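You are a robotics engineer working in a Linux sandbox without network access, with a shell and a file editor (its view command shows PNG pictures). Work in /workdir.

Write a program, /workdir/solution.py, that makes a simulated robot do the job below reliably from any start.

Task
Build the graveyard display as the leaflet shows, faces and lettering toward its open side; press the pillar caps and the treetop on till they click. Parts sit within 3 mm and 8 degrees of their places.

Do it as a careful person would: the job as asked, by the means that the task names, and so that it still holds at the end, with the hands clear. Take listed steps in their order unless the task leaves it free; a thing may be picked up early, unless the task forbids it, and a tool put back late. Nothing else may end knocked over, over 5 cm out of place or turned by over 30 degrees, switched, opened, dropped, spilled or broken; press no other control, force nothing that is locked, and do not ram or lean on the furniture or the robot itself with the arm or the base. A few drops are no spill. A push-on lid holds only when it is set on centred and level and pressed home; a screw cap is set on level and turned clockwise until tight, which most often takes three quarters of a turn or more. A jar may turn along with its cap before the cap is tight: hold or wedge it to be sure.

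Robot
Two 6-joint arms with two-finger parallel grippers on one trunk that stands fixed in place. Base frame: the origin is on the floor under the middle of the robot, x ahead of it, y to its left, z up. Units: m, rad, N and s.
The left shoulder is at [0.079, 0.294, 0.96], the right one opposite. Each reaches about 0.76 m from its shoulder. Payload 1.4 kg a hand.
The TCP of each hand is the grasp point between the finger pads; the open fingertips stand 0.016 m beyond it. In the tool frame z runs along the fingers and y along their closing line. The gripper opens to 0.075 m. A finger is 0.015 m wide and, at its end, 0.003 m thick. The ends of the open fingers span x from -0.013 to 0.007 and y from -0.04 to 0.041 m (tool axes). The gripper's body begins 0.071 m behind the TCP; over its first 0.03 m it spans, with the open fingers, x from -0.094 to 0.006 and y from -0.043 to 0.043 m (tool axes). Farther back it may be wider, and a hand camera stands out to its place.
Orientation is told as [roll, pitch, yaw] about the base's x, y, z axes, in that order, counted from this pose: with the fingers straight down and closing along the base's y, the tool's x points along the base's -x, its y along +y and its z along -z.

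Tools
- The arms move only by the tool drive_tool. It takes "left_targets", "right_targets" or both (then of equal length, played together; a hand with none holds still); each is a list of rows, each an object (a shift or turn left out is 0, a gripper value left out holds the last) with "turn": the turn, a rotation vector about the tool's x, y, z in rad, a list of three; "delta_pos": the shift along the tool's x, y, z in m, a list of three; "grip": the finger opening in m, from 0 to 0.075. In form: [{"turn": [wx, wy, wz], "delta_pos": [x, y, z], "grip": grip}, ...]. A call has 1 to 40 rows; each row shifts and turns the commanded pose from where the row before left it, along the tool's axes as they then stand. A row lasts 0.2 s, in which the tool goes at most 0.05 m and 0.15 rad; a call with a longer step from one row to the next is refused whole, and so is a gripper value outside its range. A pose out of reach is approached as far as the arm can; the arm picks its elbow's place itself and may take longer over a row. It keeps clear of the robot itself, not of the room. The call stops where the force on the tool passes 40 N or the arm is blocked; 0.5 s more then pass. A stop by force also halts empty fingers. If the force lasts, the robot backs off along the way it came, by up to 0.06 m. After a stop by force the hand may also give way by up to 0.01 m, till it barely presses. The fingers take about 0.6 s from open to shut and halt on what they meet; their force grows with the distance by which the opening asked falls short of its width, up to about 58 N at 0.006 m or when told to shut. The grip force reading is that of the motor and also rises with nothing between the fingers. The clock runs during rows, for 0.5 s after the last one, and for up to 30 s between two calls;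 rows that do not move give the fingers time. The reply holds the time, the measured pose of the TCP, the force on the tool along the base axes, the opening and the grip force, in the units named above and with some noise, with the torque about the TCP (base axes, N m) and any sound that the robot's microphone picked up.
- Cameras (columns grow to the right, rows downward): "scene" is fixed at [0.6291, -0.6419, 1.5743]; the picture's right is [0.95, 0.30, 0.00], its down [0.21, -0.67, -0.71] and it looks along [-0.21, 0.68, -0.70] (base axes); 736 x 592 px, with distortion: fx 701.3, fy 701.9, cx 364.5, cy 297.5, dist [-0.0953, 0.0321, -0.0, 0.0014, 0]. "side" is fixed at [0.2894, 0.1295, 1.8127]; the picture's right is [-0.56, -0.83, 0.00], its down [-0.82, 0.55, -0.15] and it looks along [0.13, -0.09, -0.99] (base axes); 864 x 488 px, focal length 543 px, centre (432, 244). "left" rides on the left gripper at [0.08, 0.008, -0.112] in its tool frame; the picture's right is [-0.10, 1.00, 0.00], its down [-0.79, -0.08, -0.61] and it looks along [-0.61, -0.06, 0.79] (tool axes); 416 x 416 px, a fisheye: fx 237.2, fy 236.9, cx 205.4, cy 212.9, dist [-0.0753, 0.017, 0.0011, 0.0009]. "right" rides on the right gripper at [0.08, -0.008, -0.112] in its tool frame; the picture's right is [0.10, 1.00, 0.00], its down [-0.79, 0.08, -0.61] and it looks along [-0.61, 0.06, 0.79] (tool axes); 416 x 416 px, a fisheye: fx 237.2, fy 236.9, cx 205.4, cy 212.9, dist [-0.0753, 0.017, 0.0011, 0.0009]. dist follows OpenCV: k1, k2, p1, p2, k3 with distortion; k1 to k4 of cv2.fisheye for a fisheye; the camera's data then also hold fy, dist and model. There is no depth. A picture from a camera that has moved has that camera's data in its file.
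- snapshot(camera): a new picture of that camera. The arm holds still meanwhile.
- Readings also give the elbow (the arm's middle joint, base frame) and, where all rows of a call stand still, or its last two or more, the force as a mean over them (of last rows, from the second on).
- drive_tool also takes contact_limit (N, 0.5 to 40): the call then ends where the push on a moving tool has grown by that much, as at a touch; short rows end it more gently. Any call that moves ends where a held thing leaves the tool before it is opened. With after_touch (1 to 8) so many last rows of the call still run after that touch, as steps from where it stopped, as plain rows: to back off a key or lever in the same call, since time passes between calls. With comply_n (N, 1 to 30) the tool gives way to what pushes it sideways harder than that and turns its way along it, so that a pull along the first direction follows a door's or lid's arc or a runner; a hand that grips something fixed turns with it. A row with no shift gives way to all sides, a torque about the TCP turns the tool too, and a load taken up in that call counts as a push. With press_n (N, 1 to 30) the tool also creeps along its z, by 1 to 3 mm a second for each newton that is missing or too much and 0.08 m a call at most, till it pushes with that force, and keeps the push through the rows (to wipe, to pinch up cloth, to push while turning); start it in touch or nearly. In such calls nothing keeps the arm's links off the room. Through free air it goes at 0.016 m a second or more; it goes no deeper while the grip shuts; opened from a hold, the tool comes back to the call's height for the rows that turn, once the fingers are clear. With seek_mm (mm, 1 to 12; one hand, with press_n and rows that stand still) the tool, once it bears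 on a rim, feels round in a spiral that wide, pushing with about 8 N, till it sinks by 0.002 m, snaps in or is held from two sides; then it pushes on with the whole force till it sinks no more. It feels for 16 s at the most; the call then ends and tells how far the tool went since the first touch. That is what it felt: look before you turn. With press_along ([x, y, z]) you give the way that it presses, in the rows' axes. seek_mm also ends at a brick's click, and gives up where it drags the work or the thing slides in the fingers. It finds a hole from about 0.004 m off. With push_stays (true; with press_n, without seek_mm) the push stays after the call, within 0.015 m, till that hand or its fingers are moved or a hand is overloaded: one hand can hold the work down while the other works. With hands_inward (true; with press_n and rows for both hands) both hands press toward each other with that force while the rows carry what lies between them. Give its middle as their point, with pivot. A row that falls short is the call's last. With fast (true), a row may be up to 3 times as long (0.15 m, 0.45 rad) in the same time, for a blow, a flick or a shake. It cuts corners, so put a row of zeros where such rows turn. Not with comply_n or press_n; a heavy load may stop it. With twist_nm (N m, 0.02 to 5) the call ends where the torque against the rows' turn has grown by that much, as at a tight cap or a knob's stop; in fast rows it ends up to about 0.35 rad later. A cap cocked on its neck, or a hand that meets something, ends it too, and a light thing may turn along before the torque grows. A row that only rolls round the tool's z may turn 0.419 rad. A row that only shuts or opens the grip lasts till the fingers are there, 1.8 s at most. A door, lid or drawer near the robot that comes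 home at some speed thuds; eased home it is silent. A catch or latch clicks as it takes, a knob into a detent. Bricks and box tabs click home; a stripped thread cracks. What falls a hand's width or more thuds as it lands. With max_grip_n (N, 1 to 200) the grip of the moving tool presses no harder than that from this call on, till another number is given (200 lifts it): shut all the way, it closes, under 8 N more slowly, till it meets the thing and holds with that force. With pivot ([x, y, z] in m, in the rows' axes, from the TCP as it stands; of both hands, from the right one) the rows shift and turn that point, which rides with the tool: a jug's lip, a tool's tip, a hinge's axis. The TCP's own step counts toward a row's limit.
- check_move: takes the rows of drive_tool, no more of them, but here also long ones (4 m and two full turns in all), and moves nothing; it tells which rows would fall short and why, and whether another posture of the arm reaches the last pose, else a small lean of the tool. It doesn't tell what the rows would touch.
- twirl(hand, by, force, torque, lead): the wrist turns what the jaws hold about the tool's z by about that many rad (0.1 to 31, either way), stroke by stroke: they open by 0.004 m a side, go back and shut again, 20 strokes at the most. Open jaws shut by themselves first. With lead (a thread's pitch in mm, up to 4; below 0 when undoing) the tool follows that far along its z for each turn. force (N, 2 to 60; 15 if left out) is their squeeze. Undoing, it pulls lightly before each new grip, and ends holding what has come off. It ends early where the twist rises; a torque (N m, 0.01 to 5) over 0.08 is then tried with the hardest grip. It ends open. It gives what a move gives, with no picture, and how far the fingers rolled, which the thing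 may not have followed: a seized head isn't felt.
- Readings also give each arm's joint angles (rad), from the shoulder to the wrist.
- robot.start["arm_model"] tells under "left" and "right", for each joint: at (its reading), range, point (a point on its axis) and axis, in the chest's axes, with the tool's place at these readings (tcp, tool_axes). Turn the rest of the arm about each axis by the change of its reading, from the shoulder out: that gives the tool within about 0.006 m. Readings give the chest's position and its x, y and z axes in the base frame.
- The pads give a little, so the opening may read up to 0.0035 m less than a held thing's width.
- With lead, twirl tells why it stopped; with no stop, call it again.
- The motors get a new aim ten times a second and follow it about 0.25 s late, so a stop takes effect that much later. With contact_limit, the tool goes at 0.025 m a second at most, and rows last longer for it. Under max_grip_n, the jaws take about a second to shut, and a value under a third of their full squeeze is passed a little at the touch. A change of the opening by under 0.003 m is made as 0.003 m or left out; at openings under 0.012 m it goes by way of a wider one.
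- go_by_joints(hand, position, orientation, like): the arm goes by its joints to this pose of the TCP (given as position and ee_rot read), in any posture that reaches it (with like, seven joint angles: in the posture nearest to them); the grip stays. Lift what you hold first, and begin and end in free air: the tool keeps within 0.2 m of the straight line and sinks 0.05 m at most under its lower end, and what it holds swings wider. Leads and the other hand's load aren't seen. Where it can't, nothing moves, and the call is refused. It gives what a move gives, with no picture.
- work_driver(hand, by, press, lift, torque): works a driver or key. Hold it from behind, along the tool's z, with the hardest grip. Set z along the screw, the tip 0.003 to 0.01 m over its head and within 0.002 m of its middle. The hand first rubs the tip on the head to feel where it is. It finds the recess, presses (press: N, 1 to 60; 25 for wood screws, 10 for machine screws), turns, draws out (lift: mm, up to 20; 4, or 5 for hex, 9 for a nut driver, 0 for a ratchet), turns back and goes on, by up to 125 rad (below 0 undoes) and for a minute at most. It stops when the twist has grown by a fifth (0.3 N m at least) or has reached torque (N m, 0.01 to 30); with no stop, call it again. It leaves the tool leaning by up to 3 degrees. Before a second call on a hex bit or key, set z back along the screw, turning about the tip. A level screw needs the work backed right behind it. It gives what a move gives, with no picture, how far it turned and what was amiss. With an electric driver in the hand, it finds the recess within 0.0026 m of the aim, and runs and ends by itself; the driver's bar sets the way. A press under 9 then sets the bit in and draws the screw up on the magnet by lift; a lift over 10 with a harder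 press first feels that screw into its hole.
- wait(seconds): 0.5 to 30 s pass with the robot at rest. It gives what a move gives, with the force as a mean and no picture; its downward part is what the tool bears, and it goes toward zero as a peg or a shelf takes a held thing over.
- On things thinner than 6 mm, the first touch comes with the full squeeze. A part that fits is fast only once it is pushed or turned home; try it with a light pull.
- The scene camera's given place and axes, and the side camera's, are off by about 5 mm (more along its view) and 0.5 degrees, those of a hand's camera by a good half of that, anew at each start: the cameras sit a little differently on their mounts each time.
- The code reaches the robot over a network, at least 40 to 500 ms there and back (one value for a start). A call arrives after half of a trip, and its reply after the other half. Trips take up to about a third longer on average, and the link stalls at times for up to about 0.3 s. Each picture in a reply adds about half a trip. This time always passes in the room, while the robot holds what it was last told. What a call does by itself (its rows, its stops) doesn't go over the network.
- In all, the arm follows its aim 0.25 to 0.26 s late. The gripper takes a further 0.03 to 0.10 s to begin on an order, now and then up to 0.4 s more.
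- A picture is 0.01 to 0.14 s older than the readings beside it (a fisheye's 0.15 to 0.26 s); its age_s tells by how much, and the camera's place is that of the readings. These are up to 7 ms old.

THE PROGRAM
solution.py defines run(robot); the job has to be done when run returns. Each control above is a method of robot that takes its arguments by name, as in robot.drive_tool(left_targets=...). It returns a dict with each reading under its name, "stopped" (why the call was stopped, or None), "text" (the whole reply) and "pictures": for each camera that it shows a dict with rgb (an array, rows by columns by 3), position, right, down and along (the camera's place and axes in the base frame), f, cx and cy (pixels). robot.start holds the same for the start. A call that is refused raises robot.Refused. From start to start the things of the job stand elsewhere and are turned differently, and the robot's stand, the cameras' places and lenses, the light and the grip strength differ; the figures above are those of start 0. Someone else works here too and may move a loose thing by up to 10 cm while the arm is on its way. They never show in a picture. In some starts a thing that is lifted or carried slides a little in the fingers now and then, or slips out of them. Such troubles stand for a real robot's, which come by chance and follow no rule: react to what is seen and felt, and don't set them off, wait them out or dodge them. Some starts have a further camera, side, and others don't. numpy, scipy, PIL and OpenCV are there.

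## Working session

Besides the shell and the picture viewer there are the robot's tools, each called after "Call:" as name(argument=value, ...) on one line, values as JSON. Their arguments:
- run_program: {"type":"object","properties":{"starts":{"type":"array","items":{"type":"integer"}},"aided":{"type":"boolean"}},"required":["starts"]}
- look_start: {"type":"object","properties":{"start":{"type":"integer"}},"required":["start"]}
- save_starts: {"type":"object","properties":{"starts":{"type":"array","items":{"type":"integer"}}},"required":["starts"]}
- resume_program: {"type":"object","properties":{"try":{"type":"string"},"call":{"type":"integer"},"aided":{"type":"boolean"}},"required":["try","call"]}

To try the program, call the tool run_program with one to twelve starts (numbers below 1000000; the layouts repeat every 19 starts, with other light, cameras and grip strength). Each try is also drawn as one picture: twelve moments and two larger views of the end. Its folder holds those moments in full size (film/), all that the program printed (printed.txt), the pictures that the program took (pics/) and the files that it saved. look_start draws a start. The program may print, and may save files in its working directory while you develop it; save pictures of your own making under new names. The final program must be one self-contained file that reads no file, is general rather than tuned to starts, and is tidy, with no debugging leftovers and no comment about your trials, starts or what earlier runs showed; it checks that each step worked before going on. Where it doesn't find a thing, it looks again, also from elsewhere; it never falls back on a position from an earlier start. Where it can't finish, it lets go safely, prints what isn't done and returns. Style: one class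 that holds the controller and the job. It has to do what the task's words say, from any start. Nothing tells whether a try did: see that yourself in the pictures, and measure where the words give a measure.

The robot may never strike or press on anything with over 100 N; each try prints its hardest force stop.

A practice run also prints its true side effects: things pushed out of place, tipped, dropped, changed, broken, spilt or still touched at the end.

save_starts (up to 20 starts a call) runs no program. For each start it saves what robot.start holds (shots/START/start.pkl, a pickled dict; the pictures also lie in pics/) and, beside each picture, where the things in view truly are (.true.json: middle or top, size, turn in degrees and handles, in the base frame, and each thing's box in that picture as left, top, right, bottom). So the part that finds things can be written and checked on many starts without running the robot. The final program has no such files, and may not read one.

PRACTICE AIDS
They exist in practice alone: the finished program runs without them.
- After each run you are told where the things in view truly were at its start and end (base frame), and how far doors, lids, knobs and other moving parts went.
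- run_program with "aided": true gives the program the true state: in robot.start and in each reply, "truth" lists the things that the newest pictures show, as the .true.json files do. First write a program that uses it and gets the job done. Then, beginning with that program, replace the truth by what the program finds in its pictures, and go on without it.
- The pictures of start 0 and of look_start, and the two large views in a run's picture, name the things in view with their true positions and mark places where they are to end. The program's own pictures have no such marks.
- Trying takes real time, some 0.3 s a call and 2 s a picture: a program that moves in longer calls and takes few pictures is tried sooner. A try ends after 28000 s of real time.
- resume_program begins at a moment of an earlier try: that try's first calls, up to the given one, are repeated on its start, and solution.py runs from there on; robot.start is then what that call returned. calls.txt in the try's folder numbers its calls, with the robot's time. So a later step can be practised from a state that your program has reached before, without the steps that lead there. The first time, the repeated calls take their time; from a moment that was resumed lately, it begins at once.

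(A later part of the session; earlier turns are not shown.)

Call:
run_program(starts=[210,211,212,213,214,215,216,217,218,219])

```text
start 210: the program ran to its end; ended at 1449 s after 542 calls; force stops 0; side effects: none; picture: runs/058_start210/film.png
truly, at the start (base frame, m): display plinth middle [0.456, 0.021, 0.753], turned -91.0 degrees; stone pillar middle [0.563, 0.245, 0.772], turned 86.0 degrees; stone pillar middle [0.279, 0.262, 0.772], turned -115.0 degrees; stone pillar middle [0.284, 0.193, 0.772], turned 37.0 degrees; stone pillar middle [0.339, 0.22, 0.772], turned 169.0 degrees; fence panel middle [0.535, 0.205, 0.766], turned -90.0 degrees; fence panel middle [0.497, 0.205, 0.766], turned -90.0 degrees; fence panel middle [0.459, 0.205, 0.766], turned -90.0 degrees; headstone middle [0.567, -0.131, 0.767], turned 146.0 degrees; stone cross middle [0.5, -0.191, 0.773], turned -90.0 degrees; tree trunk middle [0.5, -0.245, 0.78], turned -90.0 degrees; moss mound middle [0.275, -0.075, 0.753], turned -167.0 degrees; orange model pumpkin middle [0.354, -0.195, 0.755], turned -104.0 degrees; yellow model pumpkin middle [0.636, -0.271, 0.752], turned 127.0 degrees; model ghost middle [0.391, -0.1, 0.76], turned 51.0 degrees; tiny doll middle [0.3, -0.212, 0.762], turned 9.0 degrees
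truly, at the end (base frame, m): display plinth middle [0.456, 0.021, 0.753], turned -91.0 degrees; stone pillar middle [0.387, -0.046, 0.776], turned 89.0 degrees; stone pillar middle [0.39, 0.09, 0.776], turned 89.0 degrees; stone pillar middle [0.523, -0.048, 0.776], turned -91.0 degrees; stone pillar middle [0.526, 0.088, 0.776], turned -91.0 degrees; fence panel middle [0.455, -0.047, 0.778], turned -1.0 degrees; fence panel middle [0.459, 0.088, 0.778], turned -1.0 degrees; fence panel middle [0.524, 0.02, 0.778], turned -91.0 degrees; headstone middle [0.494, 0.017, 0.771], turned -92.0 degrees; stone cross middle [0.494, -0.021, 0.773], turned -91.0 degrees; tree trunk middle [0.493, 0.056, 0.779], turned -52.0 degrees; moss mound middle [0.46, 0.018, 0.757], turned -91.0 degrees; orange model pumpkin middle [0.45, -0.02, 0.771], turned -57.0 degrees; yellow model pumpkin middle [0.415, 0.058, 0.768], turned 173.0 degrees; model ghost middle [0.455, 0.059, 0.776], turned -93.0 degrees; tiny doll middle [0.408, 0.017, 0.778], turned -92.0 degrees

start 211: the program ran to its end; ended at 1357 s after 633 calls; force stops 0; side effects: none; picture: runs/058_start211/film.png
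truly, at the start (base frame, m): display plinth middle [0.498, 0.115, 0.753], turned -92.0 degrees; stone pillar middle [0.278, 0.394, 0.772], turned 77.0 degrees; stone pillar middle [0.293, 0.256, 0.772], turned 135.0 degrees; stone pillar middle [0.368, 0.201, 0.772], turned -70.0 degrees; stone pillar middle [0.356, 0.293, 0.772], turned 171.0 degrees; fence panel middle [0.535, 0.305, 0.766], turned -90.0 degrees; fence panel middle [0.497, 0.305, 0.766], turned -90.0 degrees; fence panel middle [0.459, 0.305, 0.766], turned -90.0 degrees; headstone middle [0.546, -0.015, 0.745], turned -30.0 degrees; stone cross middle [0.5, -0.091, 0.773], turned -90.0 degrees; tree trunk middle [0.5, -0.145, 0.78], turned -90.0 degrees; moss mound middle [0.307, 0.011, 0.753], turned -82.0 degrees; orange model pumpkin middle [0.304, 0.173, 0.755], turned -43.0 degrees; yellow model pumpkin middle [0.308, 0.062, 0.752], turned -43.0 degrees; model ghost middle [0.361, 0.032, 0.76], turned 139.0 degrees; tiny doll middle [0.287, -0.097, 0.762], turned 135.0 degrees
truly, at the end (base frame, m): display plinth middle [0.498, 0.114, 0.753], turned -92.0 degrees; stone pillar middle [0.432, 0.185, 0.776], turned -92.0 degrees; stone pillar middle [0.428, 0.049, 0.776], turned -2.0 degrees; stone pillar middle [0.569, 0.18, 0.776], turned -2.0 degrees; stone pillar middle [0.564, 0.044, 0.776], turned 88.0 degrees; fence panel middle [0.497, 0.046, 0.778], turned 178.0 degrees; fence panel middle [0.501, 0.183, 0.778], turned -2.0 degrees; fence panel middle [0.567, 0.112, 0.778], turned -92.0 degrees; headstone middle [0.536, 0.109, 0.771], turned -90.0 degrees; stone cross middle [0.535, 0.071, 0.773], turned -92.0 degrees; tree trunk middle [0.536, 0.149, 0.779], turned -75.0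 degrees; moss mound middle [0.503, 0.111, 0.757], turned -92.0 degrees; orange model pumpkin middle [0.491, 0.074, 0.771], turned -91.0 degrees; yellow model pumpkin middle [0.458, 0.151, 0.768], turned -73.0 degrees; model ghost middle [0.498, 0.152, 0.776], turned -91.0 degrees; tiny doll middle [0.45, 0.11, 0.778], turned -92.0 degrees

start 212: the program ran to its end; ended at 1368 s after 614 calls; force stops 0; side effects: none; picture: runs/058_start212/film.png
truly, at the start (base frame, m): display plinth middle [0.494, 0.046, 0.753], turned -89.0 degrees; stone pillar middle [0.405, 0.186, 0.772], turned -5.0 degrees; stone pillar middle [0.285, 0.21, 0.772], turned -171.0 degrees; stone pillar middle [0.321, 0.288, 0.772], turned -166.0 degrees; stone pillar middle [0.267, 0.292, 0.772], turned 152.0 degrees; fence panel middle [0.535, 0.255, 0.766], turned -90.0 degrees; fence panel middle [0.497, 0.255, 0.766], turned -90.0 degrees; fence panel middle [0.459, 0.255, 0.766], turned -90.0 degrees; headstone middle [0.425, -0.131, 0.767], turned 92.0 degrees; stone cross middle [0.5, -0.141, 0.773], turned -90.0 degrees; tree trunk middle [0.5, -0.195, 0.78], turned -90.0 degrees; moss mound middle [0.274, -0.113, 0.753], turned -52.0 degrees; orange model pumpkin middle [0.325, -0.113, 0.755], turned -89.0 degrees; yellow model pumpkin middle [0.403, -0.198, 0.752], turned -156.0 degrees; model ghost middle [0.368, -0.076, 0.76], turned -90.0 degrees; tiny doll middle [0.572, -0.122, 0.762], turned -49.0 degrees
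truly, at the end (base frame, m): display plinth middle [0.495, 0.046, 0.753], turned -90.0 degrees; stone pillar middle [0.562, 0.115, 0.776], turned 0.0 degrees; stone pillar middle [0.563, -0.022, 0.776], turned 90.0 degrees; stone pillar middle [0.426, 0.114, 0.776], turned -180.0 degrees; stone pillar middle [0.427, -0.023, 0.776], turned 90.0 degrees; fence panel middle [0.496, -0.022, 0.778], turned 0.0 degrees; fence panel middle [0.494, 0.114, 0.778], turned 1.0 degrees; fence panel middle [0.563, 0.046, 0.778], turned -89.0 degrees; headstone middle [0.533, 0.042, 0.771], turned -90.0 degrees; stone cross middle [0.533, 0.005, 0.773], turned -90.0 degrees; tree trunk middle [0.531, 0.082, 0.779], turned -57.0 degrees; moss mound middle [0.499, 0.042, 0.757], turned -90.0 degrees; orange model pumpkin middle [0.489, 0.005, 0.771], turned 109.0 degrees; yellow model pumpkin middle [0.453, 0.082, 0.768], turned -116.0 degrees; model ghost middle [0.493, 0.084, 0.776], turned -91.0 degrees; tiny doll middle [0.447, 0.04, 0.778], turned -89.0 degrees

start 213: the program ran to its end; ended at 1596 s after 776 calls; force stops 0; side effects: none; picture: runs/058_start213/film.png
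truly, at the start (base frame, m): display plinth middle [0.52, 0.167, 0.753], turned -92.0 degrees; stone pillar middle [0.385, 0.191, 0.772], turned 154.0 degrees; stone pillar middle [0.327, 0.304, 0.772], turned -155.0 degrees; stone pillar middle [0.44, 0.357, 0.772], turned -11.0 degrees; stone pillar middle [0.617, 0.284, 0.772], turned -142.0 degrees; fence panel middle [0.585, 0.355, 0.766], turned -90.0 degrees; fence panel middle [0.547, 0.355, 0.766], turned -90.0 degrees; fence panel middle [0.509, 0.355, 0.766], turned -90.0 degrees; headstone middle [0.495, 0.009, 0.767], turned 91.0 degrees; stone cross middle [0.55, -0.041, 0.773], turned -90.0 degrees; tree trunk middle [0.55, -0.095, 0.78], turned -90.0 degrees; moss mound middle [0.433, -0.12, 0.753], turned -119.0 degrees; orange model pumpkin middle [0.369, -0.081, 0.755], turned 141.0 degrees; yellow model pumpkin middle [0.345, -0.002, 0.752], turned -145.0 degrees; model ghost middle [0.351, 0.15, 0.76], turned -175.0 degrees; tiny doll middle [0.591, 0.04, 0.762], turned -76.0 degrees
truly, at the end (base frame, m): display plinth middle [0.469, 0.187, 0.753], turned -92.0 degrees; stone pillar middle [0.403, 0.257, 0.776], turned -2.0 degrees; stone pillar middle [0.54, 0.253, 0.776], turned -2.0 degrees; stone pillar middle [0.535, 0.117, 0.776], turned -2.0 degrees; stone pillar middle [0.399, 0.121, 0.776], turned 178.0 degrees; fence panel middle [0.468, 0.119, 0.778], turned 178.0 degrees; fence panel middle [0.471, 0.255, 0.778], turned 178.0 degrees; fence panel middle [0.537, 0.185, 0.778], turned 88.0 degrees; headstone middle [0.507, 0.182, 0.771], turned -92.0 degrees; stone cross middle [0.506, 0.143, 0.773], turned -92.0 degrees; tree trunk middle [0.507, 0.222, 0.779], turned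 -74.0 degrees; moss mound middle [0.473, 0.182, 0.757], turned -92.0 degrees; orange model pumpkin middle [0.462, 0.146, 0.771], turned -19.0 degrees; yellow model pumpkin middle [0.429, 0.224, 0.768], turned 47.0 degrees; model ghost middle [0.469, 0.225, 0.776], turned -90.0 degrees; tiny doll middle [0.421, 0.183, 0.778], turned -89.0 degrees

start 214: the program ran to its end; ended at 1915 s after 966 calls; force stops 0; side effects: none; picture: runs/058_start214/film.png
truly, at the start (base frame, m): display plinth middle [0.589, 0.019, 0.753], turned -84.0 degrees; stone pillar middle [0.446, 0.264, 0.772], turned 17.0 degrees; stone pillar middle [0.463, 0.009, 0.772], turned -19.0 degrees; stone pillar middle [0.461, 0.156, 0.772], turned 29.0 degrees; stone pillar middle [0.429, 0.196, 0.772], turned -172.0 degrees; fence panel middle [0.635, 0.205, 0.766], turned -90.0 degrees; fence panel middle [0.597, 0.205, 0.766], turned -90.0 degrees; fence panel middle [0.559, 0.205, 0.766], turned -90.0 degrees; headstone middle [0.712, -0.264, 0.767], turned -148.0 degrees; stone cross middle [0.6, -0.191, 0.773], turned -90.0 degrees; tree trunk middle [0.6, -0.245, 0.78], turned -90.0 degrees; moss mound middle [0.458, -0.101, 0.753], turned 85.0 degrees; orange model pumpkin middle [0.39, -0.07, 0.755], turned 146.0 degrees; yellow model pumpkin middle [0.485, -0.268, 0.752], turned -168.0 degrees; model ghost middle [0.658, -0.222, 0.76], turned -119.0 degrees; tiny doll middle [0.655, -0.303, 0.762], turned -24.0 degrees
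truly, at the end (base frame, m): display plinth middle [0.449, 0.013, 0.753], turned -82.0 degrees; stone pillar middle [0.507, 0.09, 0.776], turned 8.0 degrees; stone pillar middle [0.39, -0.063, 0.776], turned -82.0 degrees; stone pillar middle [0.372, 0.071, 0.776], turned 8.0 degrees; stone pillar middle [0.525, -0.045, 0.776], turned -172.0 degrees; fence panel middle [0.459, -0.054, 0.778], turned 8.0 degrees; fence panel middle [0.44, 0.081, 0.778], turned 8.0 degrees; fence panel middle [0.516, 0.023, 0.778], turned -82.0 degrees; headstone middle [0.487, 0.015, 0.771], turned -83.0 degrees; stone cross middle [0.492, -0.023, 0.773], turned -83.0 degrees; tree trunk middle [0.48, 0.054, 0.779], turned -52.0 degrees; moss mound middle [0.454, 0.01, 0.757], turned 98.0 degrees; orange model pumpkin middle [0.448, -0.028, 0.771], turned 133.0 degrees; yellow model pumpkin middle [0.402, 0.044, 0.768], turned 53.0 degrees; model ghost middle [0.442, 0.051, 0.776], turned -83.0 degrees; tiny doll middle [0.402, 0.001, 0.778], turned -78.0 degrees

start 215: the program ran to its end; ended at 2915 s after 1134 calls; force stops 0; side effects: none; picture: runs/058_start215/film.png
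truly, at the start (base frame, m): display plinth middle [0.574, 0.132, 0.753], turned -89.0 degrees; stone pillar middle [0.425, 0.283, 0.772], turned 27.0 degrees; stone pillar middle [0.457, 0.176, 0.772], turned 67.0 degrees; stone pillar middle [0.706, 0.357, 0.772], turned -50.0 degrees; stone pillar middle [0.458, 0.242, 0.772], turned -128.0 degrees; fence panel middle [0.635, 0.305, 0.766], turned -90.0 degrees; fence panel middle [0.597, 0.305, 0.766], turned -90.0 degrees; fence panel middle [0.559, 0.305, 0.766], turned -90.0 degrees; headstone middle [0.645, -0.223, 0.767], turned -15.0 degrees; stone cross middle [0.6, -0.091, 0.773], turned -90.0 degrees; tree trunk middle [0.6, -0.145, 0.78], turned -90.0 degrees; moss mound middle [0.649, -0.002, 0.753], turned -114.0 degrees; orange model pumpkin middle [0.52, 0.252, 0.755], turned 160.0 degrees; yellow model pumpkin middle [0.476, 0.337, 0.752], turned 94.0 degrees; model ghost middle [0.738, -0.182, 0.76], turned 156.0 degrees; tiny doll middle [0.449, 0.011, 0.762], turned -155.0 degrees
truly, at the end (base frame, m): display plinth middle [0.438, 0.127, 0.753], turned -88.0 degrees; stone pillar middle [0.504, 0.198, 0.776], turned 2.0 degrees; stone pillar middle [0.509, 0.062, 0.776], turned -88.0 degrees; stone pillar middle [0.373, 0.057, 0.776], turned -88.0 degrees; stone pillar middle [0.368, 0.193, 0.776], turned 92.0 degrees; fence panel middle [0.441, 0.059, 0.778], turned 2.0 degrees; fence panel middle [0.436, 0.195, 0.778], turned -178.0 degrees; fence panel middle [0.506, 0.129, 0.778], turned 92.0 degrees; headstone middle [0.476, 0.124, 0.771], turned -88.0 degrees; stone cross middle [0.478, 0.087, 0.773], turned -87.0 degrees; tree trunk middle [0.473, 0.165, 0.779], turned -55.0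 degrees; moss mound middle [0.442, 0.124, 0.757], turned -88.0 degrees; orange model pumpkin middle [0.434, 0.085, 0.771], turned 124.0 degrees; yellow model pumpkin middle [0.395, 0.162, 0.768], turned 69.0 degrees; model ghost middle [0.435, 0.165, 0.776], turned -89.0 degrees; tiny doll middle [0.39, 0.119, 0.778], turned -85.0 degrees

start 216: the program ran to its end; ended at 2653 s after 918 calls; force stops 0; side effects: none; picture: runs/058_start216/film.png
truly, at the start (base frame, m): display plinth middle [0.609, 0.001, 0.753], turned -40.0 degrees; stone pillar middle [0.35, 0.056, 0.772], turned 129.0 degrees; stone pillar middle [0.537, 0.31, 0.772], turned -75.0 degrees; stone pillar middle [0.496, -0.08, 0.772], turned -39.0 degrees; stone pillar middle [0.377, 0.105, 0.772], turned 14.0 degrees; fence panel middle [0.516, 0.17, 0.766], turned -45.0 degrees; fence panel middle [0.489, 0.143, 0.766], turned -45.0 degrees; fence panel middle [0.462, 0.116, 0.766], turned -45.0 degrees; headstone middle [0.564, 0.166, 0.767], turned 111.0 degrees; stone cross middle [0.771, -0.135, 0.773], turned -45.0 degrees; tree trunk middle [0.81, -0.173, 0.78], turned -45.0 degrees; moss mound middle [0.427, -0.088, 0.753], turned -79.0 degrees; orange model pumpkin middle [0.559, -0.238, 0.755], turned 52.0 degrees; yellow model pumpkin middle [0.621, -0.224, 0.752], turned 99.0 degrees; model ghost middle [0.448, 0.022, 0.76], turned 160.0 degrees; tiny doll middle [0.581, -0.19, 0.762], turned 87.0 degrees
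truly, at the end (base frame, m): display plinth middle [0.484, -0.085, 0.753], turned -42.0 degrees; stone pillar middle [0.35, 0.056, 0.772], turned 129.0 degrees; stone pillar middle [0.537, 0.31, 0.772], turned -75.0 degrees; stone pillar middle [0.658, -0.298, 0.772], turned -90.0 degrees; stone pillar middle [0.377, 0.105, 0.772], turned 14.0 degrees; fence panel middle [0.516, 0.17, 0.766], turned -45.0 degrees; fence panel middle [0.489, 0.143, 0.766], turned -45.0 degrees; fence panel middle [0.462, 0.116, 0.766], turned -45.0 degrees; headstone middle [0.564, 0.166, 0.767], turned 111.0 degrees; stone cross middle [0.541, -0.084, 0.773], turned 139.0 degrees; tree trunk middle [0.81, -0.173, 0.78], turned -45.0 degrees; moss mound middle [0.489, -0.084, 0.757], turned 138.0 degrees; orange model pumpkin middle [0.51, -0.117, 0.771], turned -95.0 degrees; yellow model pumpkin middle [0.43, -0.092, 0.768], turned 139.0 degrees; model ghost middle [0.287, 0.053, 0.76], turned -15.0 degrees; tiny doll middle [0.581, -0.19, 0.762], turned 87.0 degrees

start 217: the program ran to its end; ended at 1429 s after 643 calls; force stops 0; side effects: none; picture: runs/058_start217/film.png
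truly, at the start (base frame, m): display plinth middle [0.595, 0.121, 0.753], turned -93.0 degrees; stone pillar middle [0.419, 0.39, 0.772], turned 149.0 degrees; stone pillar middle [0.5, 0.363, 0.772], turned -5.0 degrees; stone pillar middle [0.464, 0.301, 0.772], turned -54.0 degrees; stone pillar middle [0.396, 0.236, 0.772], turned 110.0 degrees; fence panel middle [0.635, 0.305, 0.766], turned -90.0 degrees; fence panel middle [0.597, 0.305, 0.766], turned -90.0 degrees; fence panel middle [0.559, 0.305, 0.766], turned -90.0 degrees; headstone middle [0.454, -0.126, 0.767], turned -126.0 degrees; stone cross middle [0.6, -0.091, 0.773], turned -90.0 degrees; tree trunk middle [0.6, -0.145, 0.78], turned -90.0 degrees; moss mound middle [0.431, -0.07, 0.753], turned 176.0 degrees; orange model pumpkin middle [0.39, -0.019, 0.755], turned 92.0 degrees; yellow model pumpkin middle [0.468, 0.127, 0.752], turned -55.0 degrees; model ghost middle [0.543, 0.0, 0.76], turned -116.0 degrees; tiny doll middle [0.494, -0.02, 0.762], turned -154.0 degrees
truly, at the end (base frame, m): display plinth middle [0.449, 0.127, 0.753], turned -91.0 degrees; stone pillar middle [0.516, 0.058, 0.776], turned 89.0 degrees; stone pillar middle [0.38, 0.06, 0.776], turned 0.0 degrees; stone pillar middle [0.382, 0.196, 0.776], turned -91.0 degrees; stone pillar middle [0.518, 0.194, 0.776], turned 89.0 degrees; fence panel middle [0.448, 0.06, 0.778], turned 179.0 degrees; fence panel middle [0.451, 0.195, 0.778], turned 179.0 degrees; fence panel middle [0.517, 0.127, 0.778], turned 89.0 degrees; headstone middle [0.487, 0.123, 0.771], turned -91.0 degrees; stone cross middle [0.486, 0.085, 0.773], turned -90.0 degrees; tree trunk middle [0.486, 0.162, 0.779], turned -52.0 degrees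; moss mound middle [0.453, 0.123, 0.757], turned -91.0 degrees; orange model pumpkin middle [0.442, 0.086, 0.771], turned 108.0 degrees; yellow model pumpkin middle [0.407, 0.164, 0.768], turned -58.0 degrees; model ghost middle [0.448, 0.165, 0.776], turned -92.0 degrees; tiny doll middle [0.4, 0.122, 0.778], turned -90.0 degrees

start 218: the program ran to its end; ended at 2163 s after 829 calls; force stops 0; side effects: none; picture: runs/058_start218/film.png
truly, at the start (base frame, m): display plinth middle [0.615, 0.004, 0.753], turned -85.0 degrees; stone pillar middle [0.442, 0.208, 0.772], turned 154.0 degrees; stone pillar middle [0.534, 0.183, 0.772], turned 24.0 degrees; stone pillar middle [0.804, 0.235, 0.772], turned 28.0 degrees; stone pillar middle [0.491, 0.225, 0.772], turned -103.0 degrees; fence panel middle [0.685, 0.205, 0.766], turned -90.0 degrees; fence panel middle [0.647, 0.205, 0.766], turned -90.0 degrees; fence panel middle [0.609, 0.205, 0.766], turned -90.0 degrees; headstone middle [0.492, 0.065, 0.767], turned -175.0 degrees; stone cross middle [0.65, -0.191, 0.773], turned -90.0 degrees; tree trunk middle [0.65, -0.245, 0.78], turned -90.0 degrees; moss mound middle [0.531, -0.196, 0.753], turned -41.0 degrees; orange model pumpkin middle [0.438, -0.261, 0.755], turned -95.0 degrees; yellow model pumpkin middle [0.439, -0.032, 0.752], turned -13.0 degrees; model ghost middle [0.493, -0.012, 0.76], turned 170.0 degrees; tiny doll middle [0.569, -0.251, 0.762], turned -30.0 degrees
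truly, at the end (base frame, m): display plinth middle [0.487, 0.009, 0.753], turned -84.0 degrees; stone pillar middle [0.548, 0.084, 0.776], turned -174.0 degrees; stone pillar middle [0.412, 0.069, 0.776], turned 6.0 degrees; stone pillar middle [0.427, -0.066, 0.776], turned 7.0 degrees; stone pillar middle [0.563, -0.052, 0.776], turned -84.0 degrees; fence panel middle [0.48, 0.076, 0.778], turned 6.0 degrees; fence panel middle [0.658, 0.199, 0.756], turned -91.0 degrees; fence panel middle [0.556, 0.015, 0.778], turned -84.0 degrees; headstone middle [0.526, 0.009, 0.771], turned -83.0 degrees; stone cross middle [0.53, -0.029, 0.773], turned -84.0 degrees; tree trunk middle [0.519, 0.049, 0.779], turned -54.0 degrees; moss mound middle [0.492, 0.005, 0.757], turned 96.0 degrees; orange model pumpkin middle [0.486, -0.033, 0.771], turned 117.0 degrees; yellow model pumpkin middle [0.442, 0.041, 0.768], turned 162.0 degrees; model ghost middle [0.481, 0.047, 0.776], turned -82.0 degrees; tiny doll middle [0.44, -0.002, 0.778], turned -84.0 degrees

start 219: the program ran to its end; ended at 1472 s after 734 calls; force stops 1, the hardest at 40 N; side effects: none; picture: runs/058_start219/film.png
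truly, at the start (base frame, m): display plinth middle [0.645, 0.046, 0.753], turned -95.0 degrees; stone pillar middle [0.464, 0.19, 0.772], turned 2.0 degrees; stone pillar middle [0.523, 0.325, 0.772], turned 10.0 degrees; stone pillar middle [0.55, 0.267, 0.772], turned 120.0 degrees; stone pillar middle [0.525, 0.167, 0.772], turned -103.0 degrees; fence panel middle [0.685, 0.255, 0.766], turned -90.0 degrees; fence panel middle [0.647, 0.255, 0.766], turned -90.0 degrees; fence panel middle [0.609, 0.255, 0.766], turned -90.0 degrees; headstone middle [0.413, 0.189, 0.767], turned -87.0 degrees; stone cross middle [0.65, -0.141, 0.773], turned -90.0 degrees; tree trunk middle [0.65, -0.195, 0.78], turned -90.0 degrees; moss mound middle [0.472, 0.119, 0.753], turned 68.0 degrees; orange model pumpkin middle [0.528, -0.189, 0.755], turned -29.0 degrees; yellow model pumpkin middle [0.529, -0.086, 0.752], turned -163.0 degrees; model ghost middle [0.528, -0.136, 0.76], turned 107.0 degrees; tiny doll middle [0.71, -0.094, 0.762], turned -59.0 degrees
truly, at the end (base frame, m): display plinth middle [0.486, 0.051, 0.753], turned -92.0 degrees; stone pillar middle [0.557, 0.116, 0.776], turned -2.0 degrees; stone pillar middle [0.551, -0.02, 0.776], turned -2.0 degrees; stone pillar middle [0.415, -0.015, 0.776], turned 88.0 degrees; stone pillar middle [0.42, 0.122, 0.776], turned 88.0 degrees; fence panel middle [0.483, -0.017, 0.778], turned -2.0 degrees; fence panel middle [0.488, 0.119, 0.778], turned -2.0 degrees; fence panel middle [0.554, 0.049, 0.778], turned -92.0 degrees; headstone middle [0.523, 0.045, 0.771], turned -93.0 degrees; stone cross middle [0.522, 0.007, 0.773], turned -93.0 degrees; tree trunk middle [0.523, 0.085, 0.779], turned -60.0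 degrees; moss mound middle [0.49, 0.047, 0.757], turned 87.0 degrees; orange model pumpkin middle [0.478, 0.01, 0.771], turned 15.0 degrees; yellow model pumpkin middle [0.445, 0.088, 0.768], turned -124.0 degrees; model ghost middle [0.485, 0.089, 0.776], turned -91.0 degrees; tiny doll middle [0.438, 0.047, 0.778], turned -93.0 degrees
```

```bash
cd /workdir && ls runs | tail -15 && grep -E "TROUBLE|built|Not done" runs/058_*/printed.txt | cut -c1-260
```

```text
fixed12
fixed13
fixed14
fixed15
fixed16
fixed17
fixed18
fixed2
fixed3
fixed4
fixed5
fixed6
fixed7
fixed8
fixed9
runs/058_start210/printed.txt:393 TROUBLE the cap is not where it was
runs/058_start210/printed.txt:The graveyard display is built.
runs/058_start211/printed.txt:The graveyard display is built.
runs/058_start212/printed.txt:The graveyard display is built.
runs/058_start213/printed.txt:52 TROUBLE the plinth is not where it was
runs/058_start213/printed.txt:423 TROUBLE there is no room for the hand
runs/058_start213/printed.txt:484 TROUBLE the fence does not go in
runs/058_start213/printed.txt:546 TROUBLE the fence does not go in
runs/058_start213/printed.txt:The graveyard display is built.
runs/058_start214/printed.txt:274 TROUBLE the headstone does not go in
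runs/058_start214/printed.txt:799 TROUBLE the treetop does not go in
runs/058_start214/printed.txt:910 TROUBLE the treetop does not go in
runs/058_start214/printed.txt:The graveyard display is built.
runs/058_start215/printed.txt:70 TROUBLE the plinth is not where it was
runs/058_start215/printed.txt:303 TROUBLE the ghost has slipped out of the fingers
runs/058_start215/printed.txt:320 TROUBLE the ghost has slipped out of the fingers
runs/058_start215/printed.txt:332 TROUBLE no way to move the ghost
runs/058_start215/printed.txt:333 TROUBLE no way to move the ghost
runs/058_start215/printed.txt:345 TROUBLE no way to move the ghost
runs/058_start215/printed.txt:346 TROUBLE no way to move the ghost
runs/058_start215/printed.txt:366 TROUBLE no way to move the ghost
runs/058_start215/printed.txt:366 TROUBLE no way to move the ghost
runs/058_start215/printed.txt:384 TROUBLE no way to move the ghost
runs/058_start215/printed.txt:420 TROUBLE no way to move the ghost
runs/058_start215/printed.txt:445 TROUBLE no way to move the ghost
runs/058_start215/printed.txt:446 TROUBLE no way to move the ghost
runs/058_start215/printed.txt:470 TROUBLE no way to move the ghost
runs/058_start215/printed.txt:470 TROUBLE no way to move the ghost
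runs/058_start215/printed.txt:494 TROUBLE no way to move the ghost
runs/058_start215/printed.txt:494 TROUBLE no way to move the ghost
runs/058_start215/printed.txt:516 TROUBLE no way to move the ghost
runs/058_start215/printed.txt:516 TROUBLE no way to move the ghost
runs/058_start215/printed.txt:540 TROUBLE no way to move the ghost
runs/058_start215/printed.txt:540 TROUBLE no way to move the ghost
runs/058_start215/printed.txt:564 TROUBLE no way to move the ghost
runs/058_start215/printed.txt:564 TROUBLE no way to move the ghost
runs/058_start215/printed.txt:870 TROUBLE the fence does not go in
runs/058_start215/printed.txt:882 TROUBLE there is no room for the hand
runs/058_start215/printed.txt:899 TROUBLE there is no room for the hand
runs/058_start215/printed.txt:The graveyard display is built.
runs/058_start216/printed.txt:190 TROUBLE the cross's place is not in sight
runs/058_start216/printed.txt:207 TROUBLE the cross's place is not in sight
runs/058_start216/printed.txt:223 TROUBLE the cross is not where it was
runs/058_start216/printed.txt:274 TROUBLE the cross's place is not in sight
runs/058_start216/printed.txt:288 TROUBLE the cross's place is not in sight
runs/058_start216/printed.txt:317 TROUBLE the cross's place is not in sight
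runs/058_start216/printed.txt:331 TROUBLE the cross's place is not in sight
runs/058_start216/printed.txt:355 TROUBLE the cross has slipped out of the fingers
runs/058_start216/printed.txt:374 TROUBLE there is no room for the hand
runs/058_start216/printed.txt:387 TROUBLE the fingers did not get the cross
runs/058_start216/printed.txt:410 TROUBLE there is no room for the hand
runs/058_start216/printed.txt:422 TROUBLE the fingers do not get to the cross
runs/058_start216/printed.txt:446 TROUBLE there is no room for the hand
runs/058_start216/printed.txt:455 TROUBLE the fingers do not get to the cross
runs/058_start216/printed.txt:510 TROUBLE the cross's place is not in sight
runs/058_start216/printed.txt:525 TROUBLE the cross's place is not in sight
runs/058_start216/printed.txt:557 TROUBLE the cross's place is not in sight
runs/058_start216/printed.txt:572 TROUBLE the cross's place is not in sight
runs/058_start216/printed.txt:615 TROUBLE the cross's place is not in sight
runs/058_start216/printed.txt:629 TROUBLE the cross's place is not in sight
runs/058_start216/printed.txt:661 TROUBLE the cross's place is not in sight
runs/058_start216/printed.txt:675 TROUBLE the cross's place is not in sight
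runs/058_start216/printed.txt:708 TROUBLE the cross's place is not in sight
runs/058_start216/printed.txt:723 TROUBLE the cross's place is not in sight
runs/058_start216/printed.txt:756 TROUBLE the cross's place is not in sight
runs/058_start216/printed.txt:771 TROUBLE the cross's place is not in sight
runs/058_start216/printed.txt:815 TROUBLE the cross's place is not in sight
runs/058_start216/printed.txt:830 TROUBLE the cross's place is not in sight
runs/058_start216/printed.txt:862 TROUBLE the cross's place is not in sight
runs/058_start216/printed.txt:877 TROUBLE the cross's place is not in sight
runs/058_start216/printed.txt:912 TROUBLE the cross's place is not in sight
runs/058_start216/printed.txt:Not done: cross, headstone, doll, ghost, trunk, back left pillar, back right pillar, front left pillar, front right pillar, back fence, left fence, right fence, back left cap, back right cap, front left cap, front right cap, treet
runs/058_start217/printed.txt:573 TROUBLE no way to move the treetop
runs/058_start217/printed.txt:590 TROUBLE there is no room for the hand
runs/058_start217/printed.txt:The graveyard display is built.
runs/058_start218/printed.txt:443 TROUBLE there is no room for the hand
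runs/058_start218/printed.txt:530 TROUBLE the fence has slipped out of the fingers
runs/058_start218/printed.txt:571 TROUBLE no way to move the fence
runs/058_start218/printed.txt:577 TROUBLE no way to move the fence
runs/058_start218/printed.txt:577 TROUBLE no way to move the fence
runs/058_start218/printed.txt:587 TROUBLE no way to move the fence
runs/058_start218/printed.txt:587 TROUBLE no way to move the fence
runs/058_start218/printed.txt:602 TROUBLE no way to move the fence
runs/058_start218/printed.txt:602 TROUBLE no way to move the fence
runs/058_start218/printed.txt:618 TROUBLE no way to move the fence
runs/058_start218/printed.txt:618 TROUBLE no way to move the fence
runs/058_start218/printed.txt:639 TROUBLE no way to move the fence
runs/058_start218/printed.txt:639 TROUBLE no way to move the fence
runs/058_start218/printed.txt:659 TROUBLE no way to move the fence
runs/058_start218/printed.txt:660 TROUBLE no way to move the fence
runs/058_start218/printed.txt:681 TROUBLE no way to move the fence
runs/058_start218/printed.txt:681 TROUBLE no way to move the fence
runs/058_start218/printed.txt:702 TROUBLE no way to move the fence
runs/058_start218/printed.txt:702 TROUBLE no way to move the fence
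runs/058_start218/printed.txt:724 TROUBLE no way to move the fence
runs/058_start218/printed.txt:724 TROUBLE no way to move the fence
runs/058_start218/printed.txt:744 TROUBLE no way to move the fence
runs/058_start218/printed.txt:744 TROUBLE no way to move the fence
runs/058_start218/printed.txt:766 TROUBLE no way to move the fence
runs/058_start218/printed.txt:766 TROUBLE no way to move the fence
runs/058_start218/printed.txt:786 TROUBLE no way to move the fence
runs/058_start218/printed.txt:786 TROUBLE no way to move the fence
runs/058_start218/printed.txt:806 TROUBLE no way to move the fence
runs/058_start218/printed.txt:807 TROUBLE no way to move the fence
runs/058_start218/printed.txt:827 TROUBLE no way to move the fence
runs/058_start218/printed.txt:828 TROUBLE no way to move the fence
runs/058_start218/printed.txt:Not done: right fence, back left cap, back right cap, front left cap, front right cap, treetop.
runs/058_start219/printed.txt:492 TROUBLE the fence has slipped out of the fingers
runs/058_start219/printed.txt:The graveyard display is built.
```

```bash
cd /workdir && wc -l src/*
```

```text
     6 src/_head.txt
   105 src/a_geometry.py
   121 src/b_shapes.py
   232 src/b_things.py
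   283 src/c_vision.py
   173 src/c_vision2.py
   115 src/d_arms.py
   177 src/d_grasps.py
   431 src/e_core.py
   331 src/f_find.py
   314 src/g_plan.py
   416 src/h_handle.py
   249 src/i_job.py
     4 src/z_run.py
  2957 total
```

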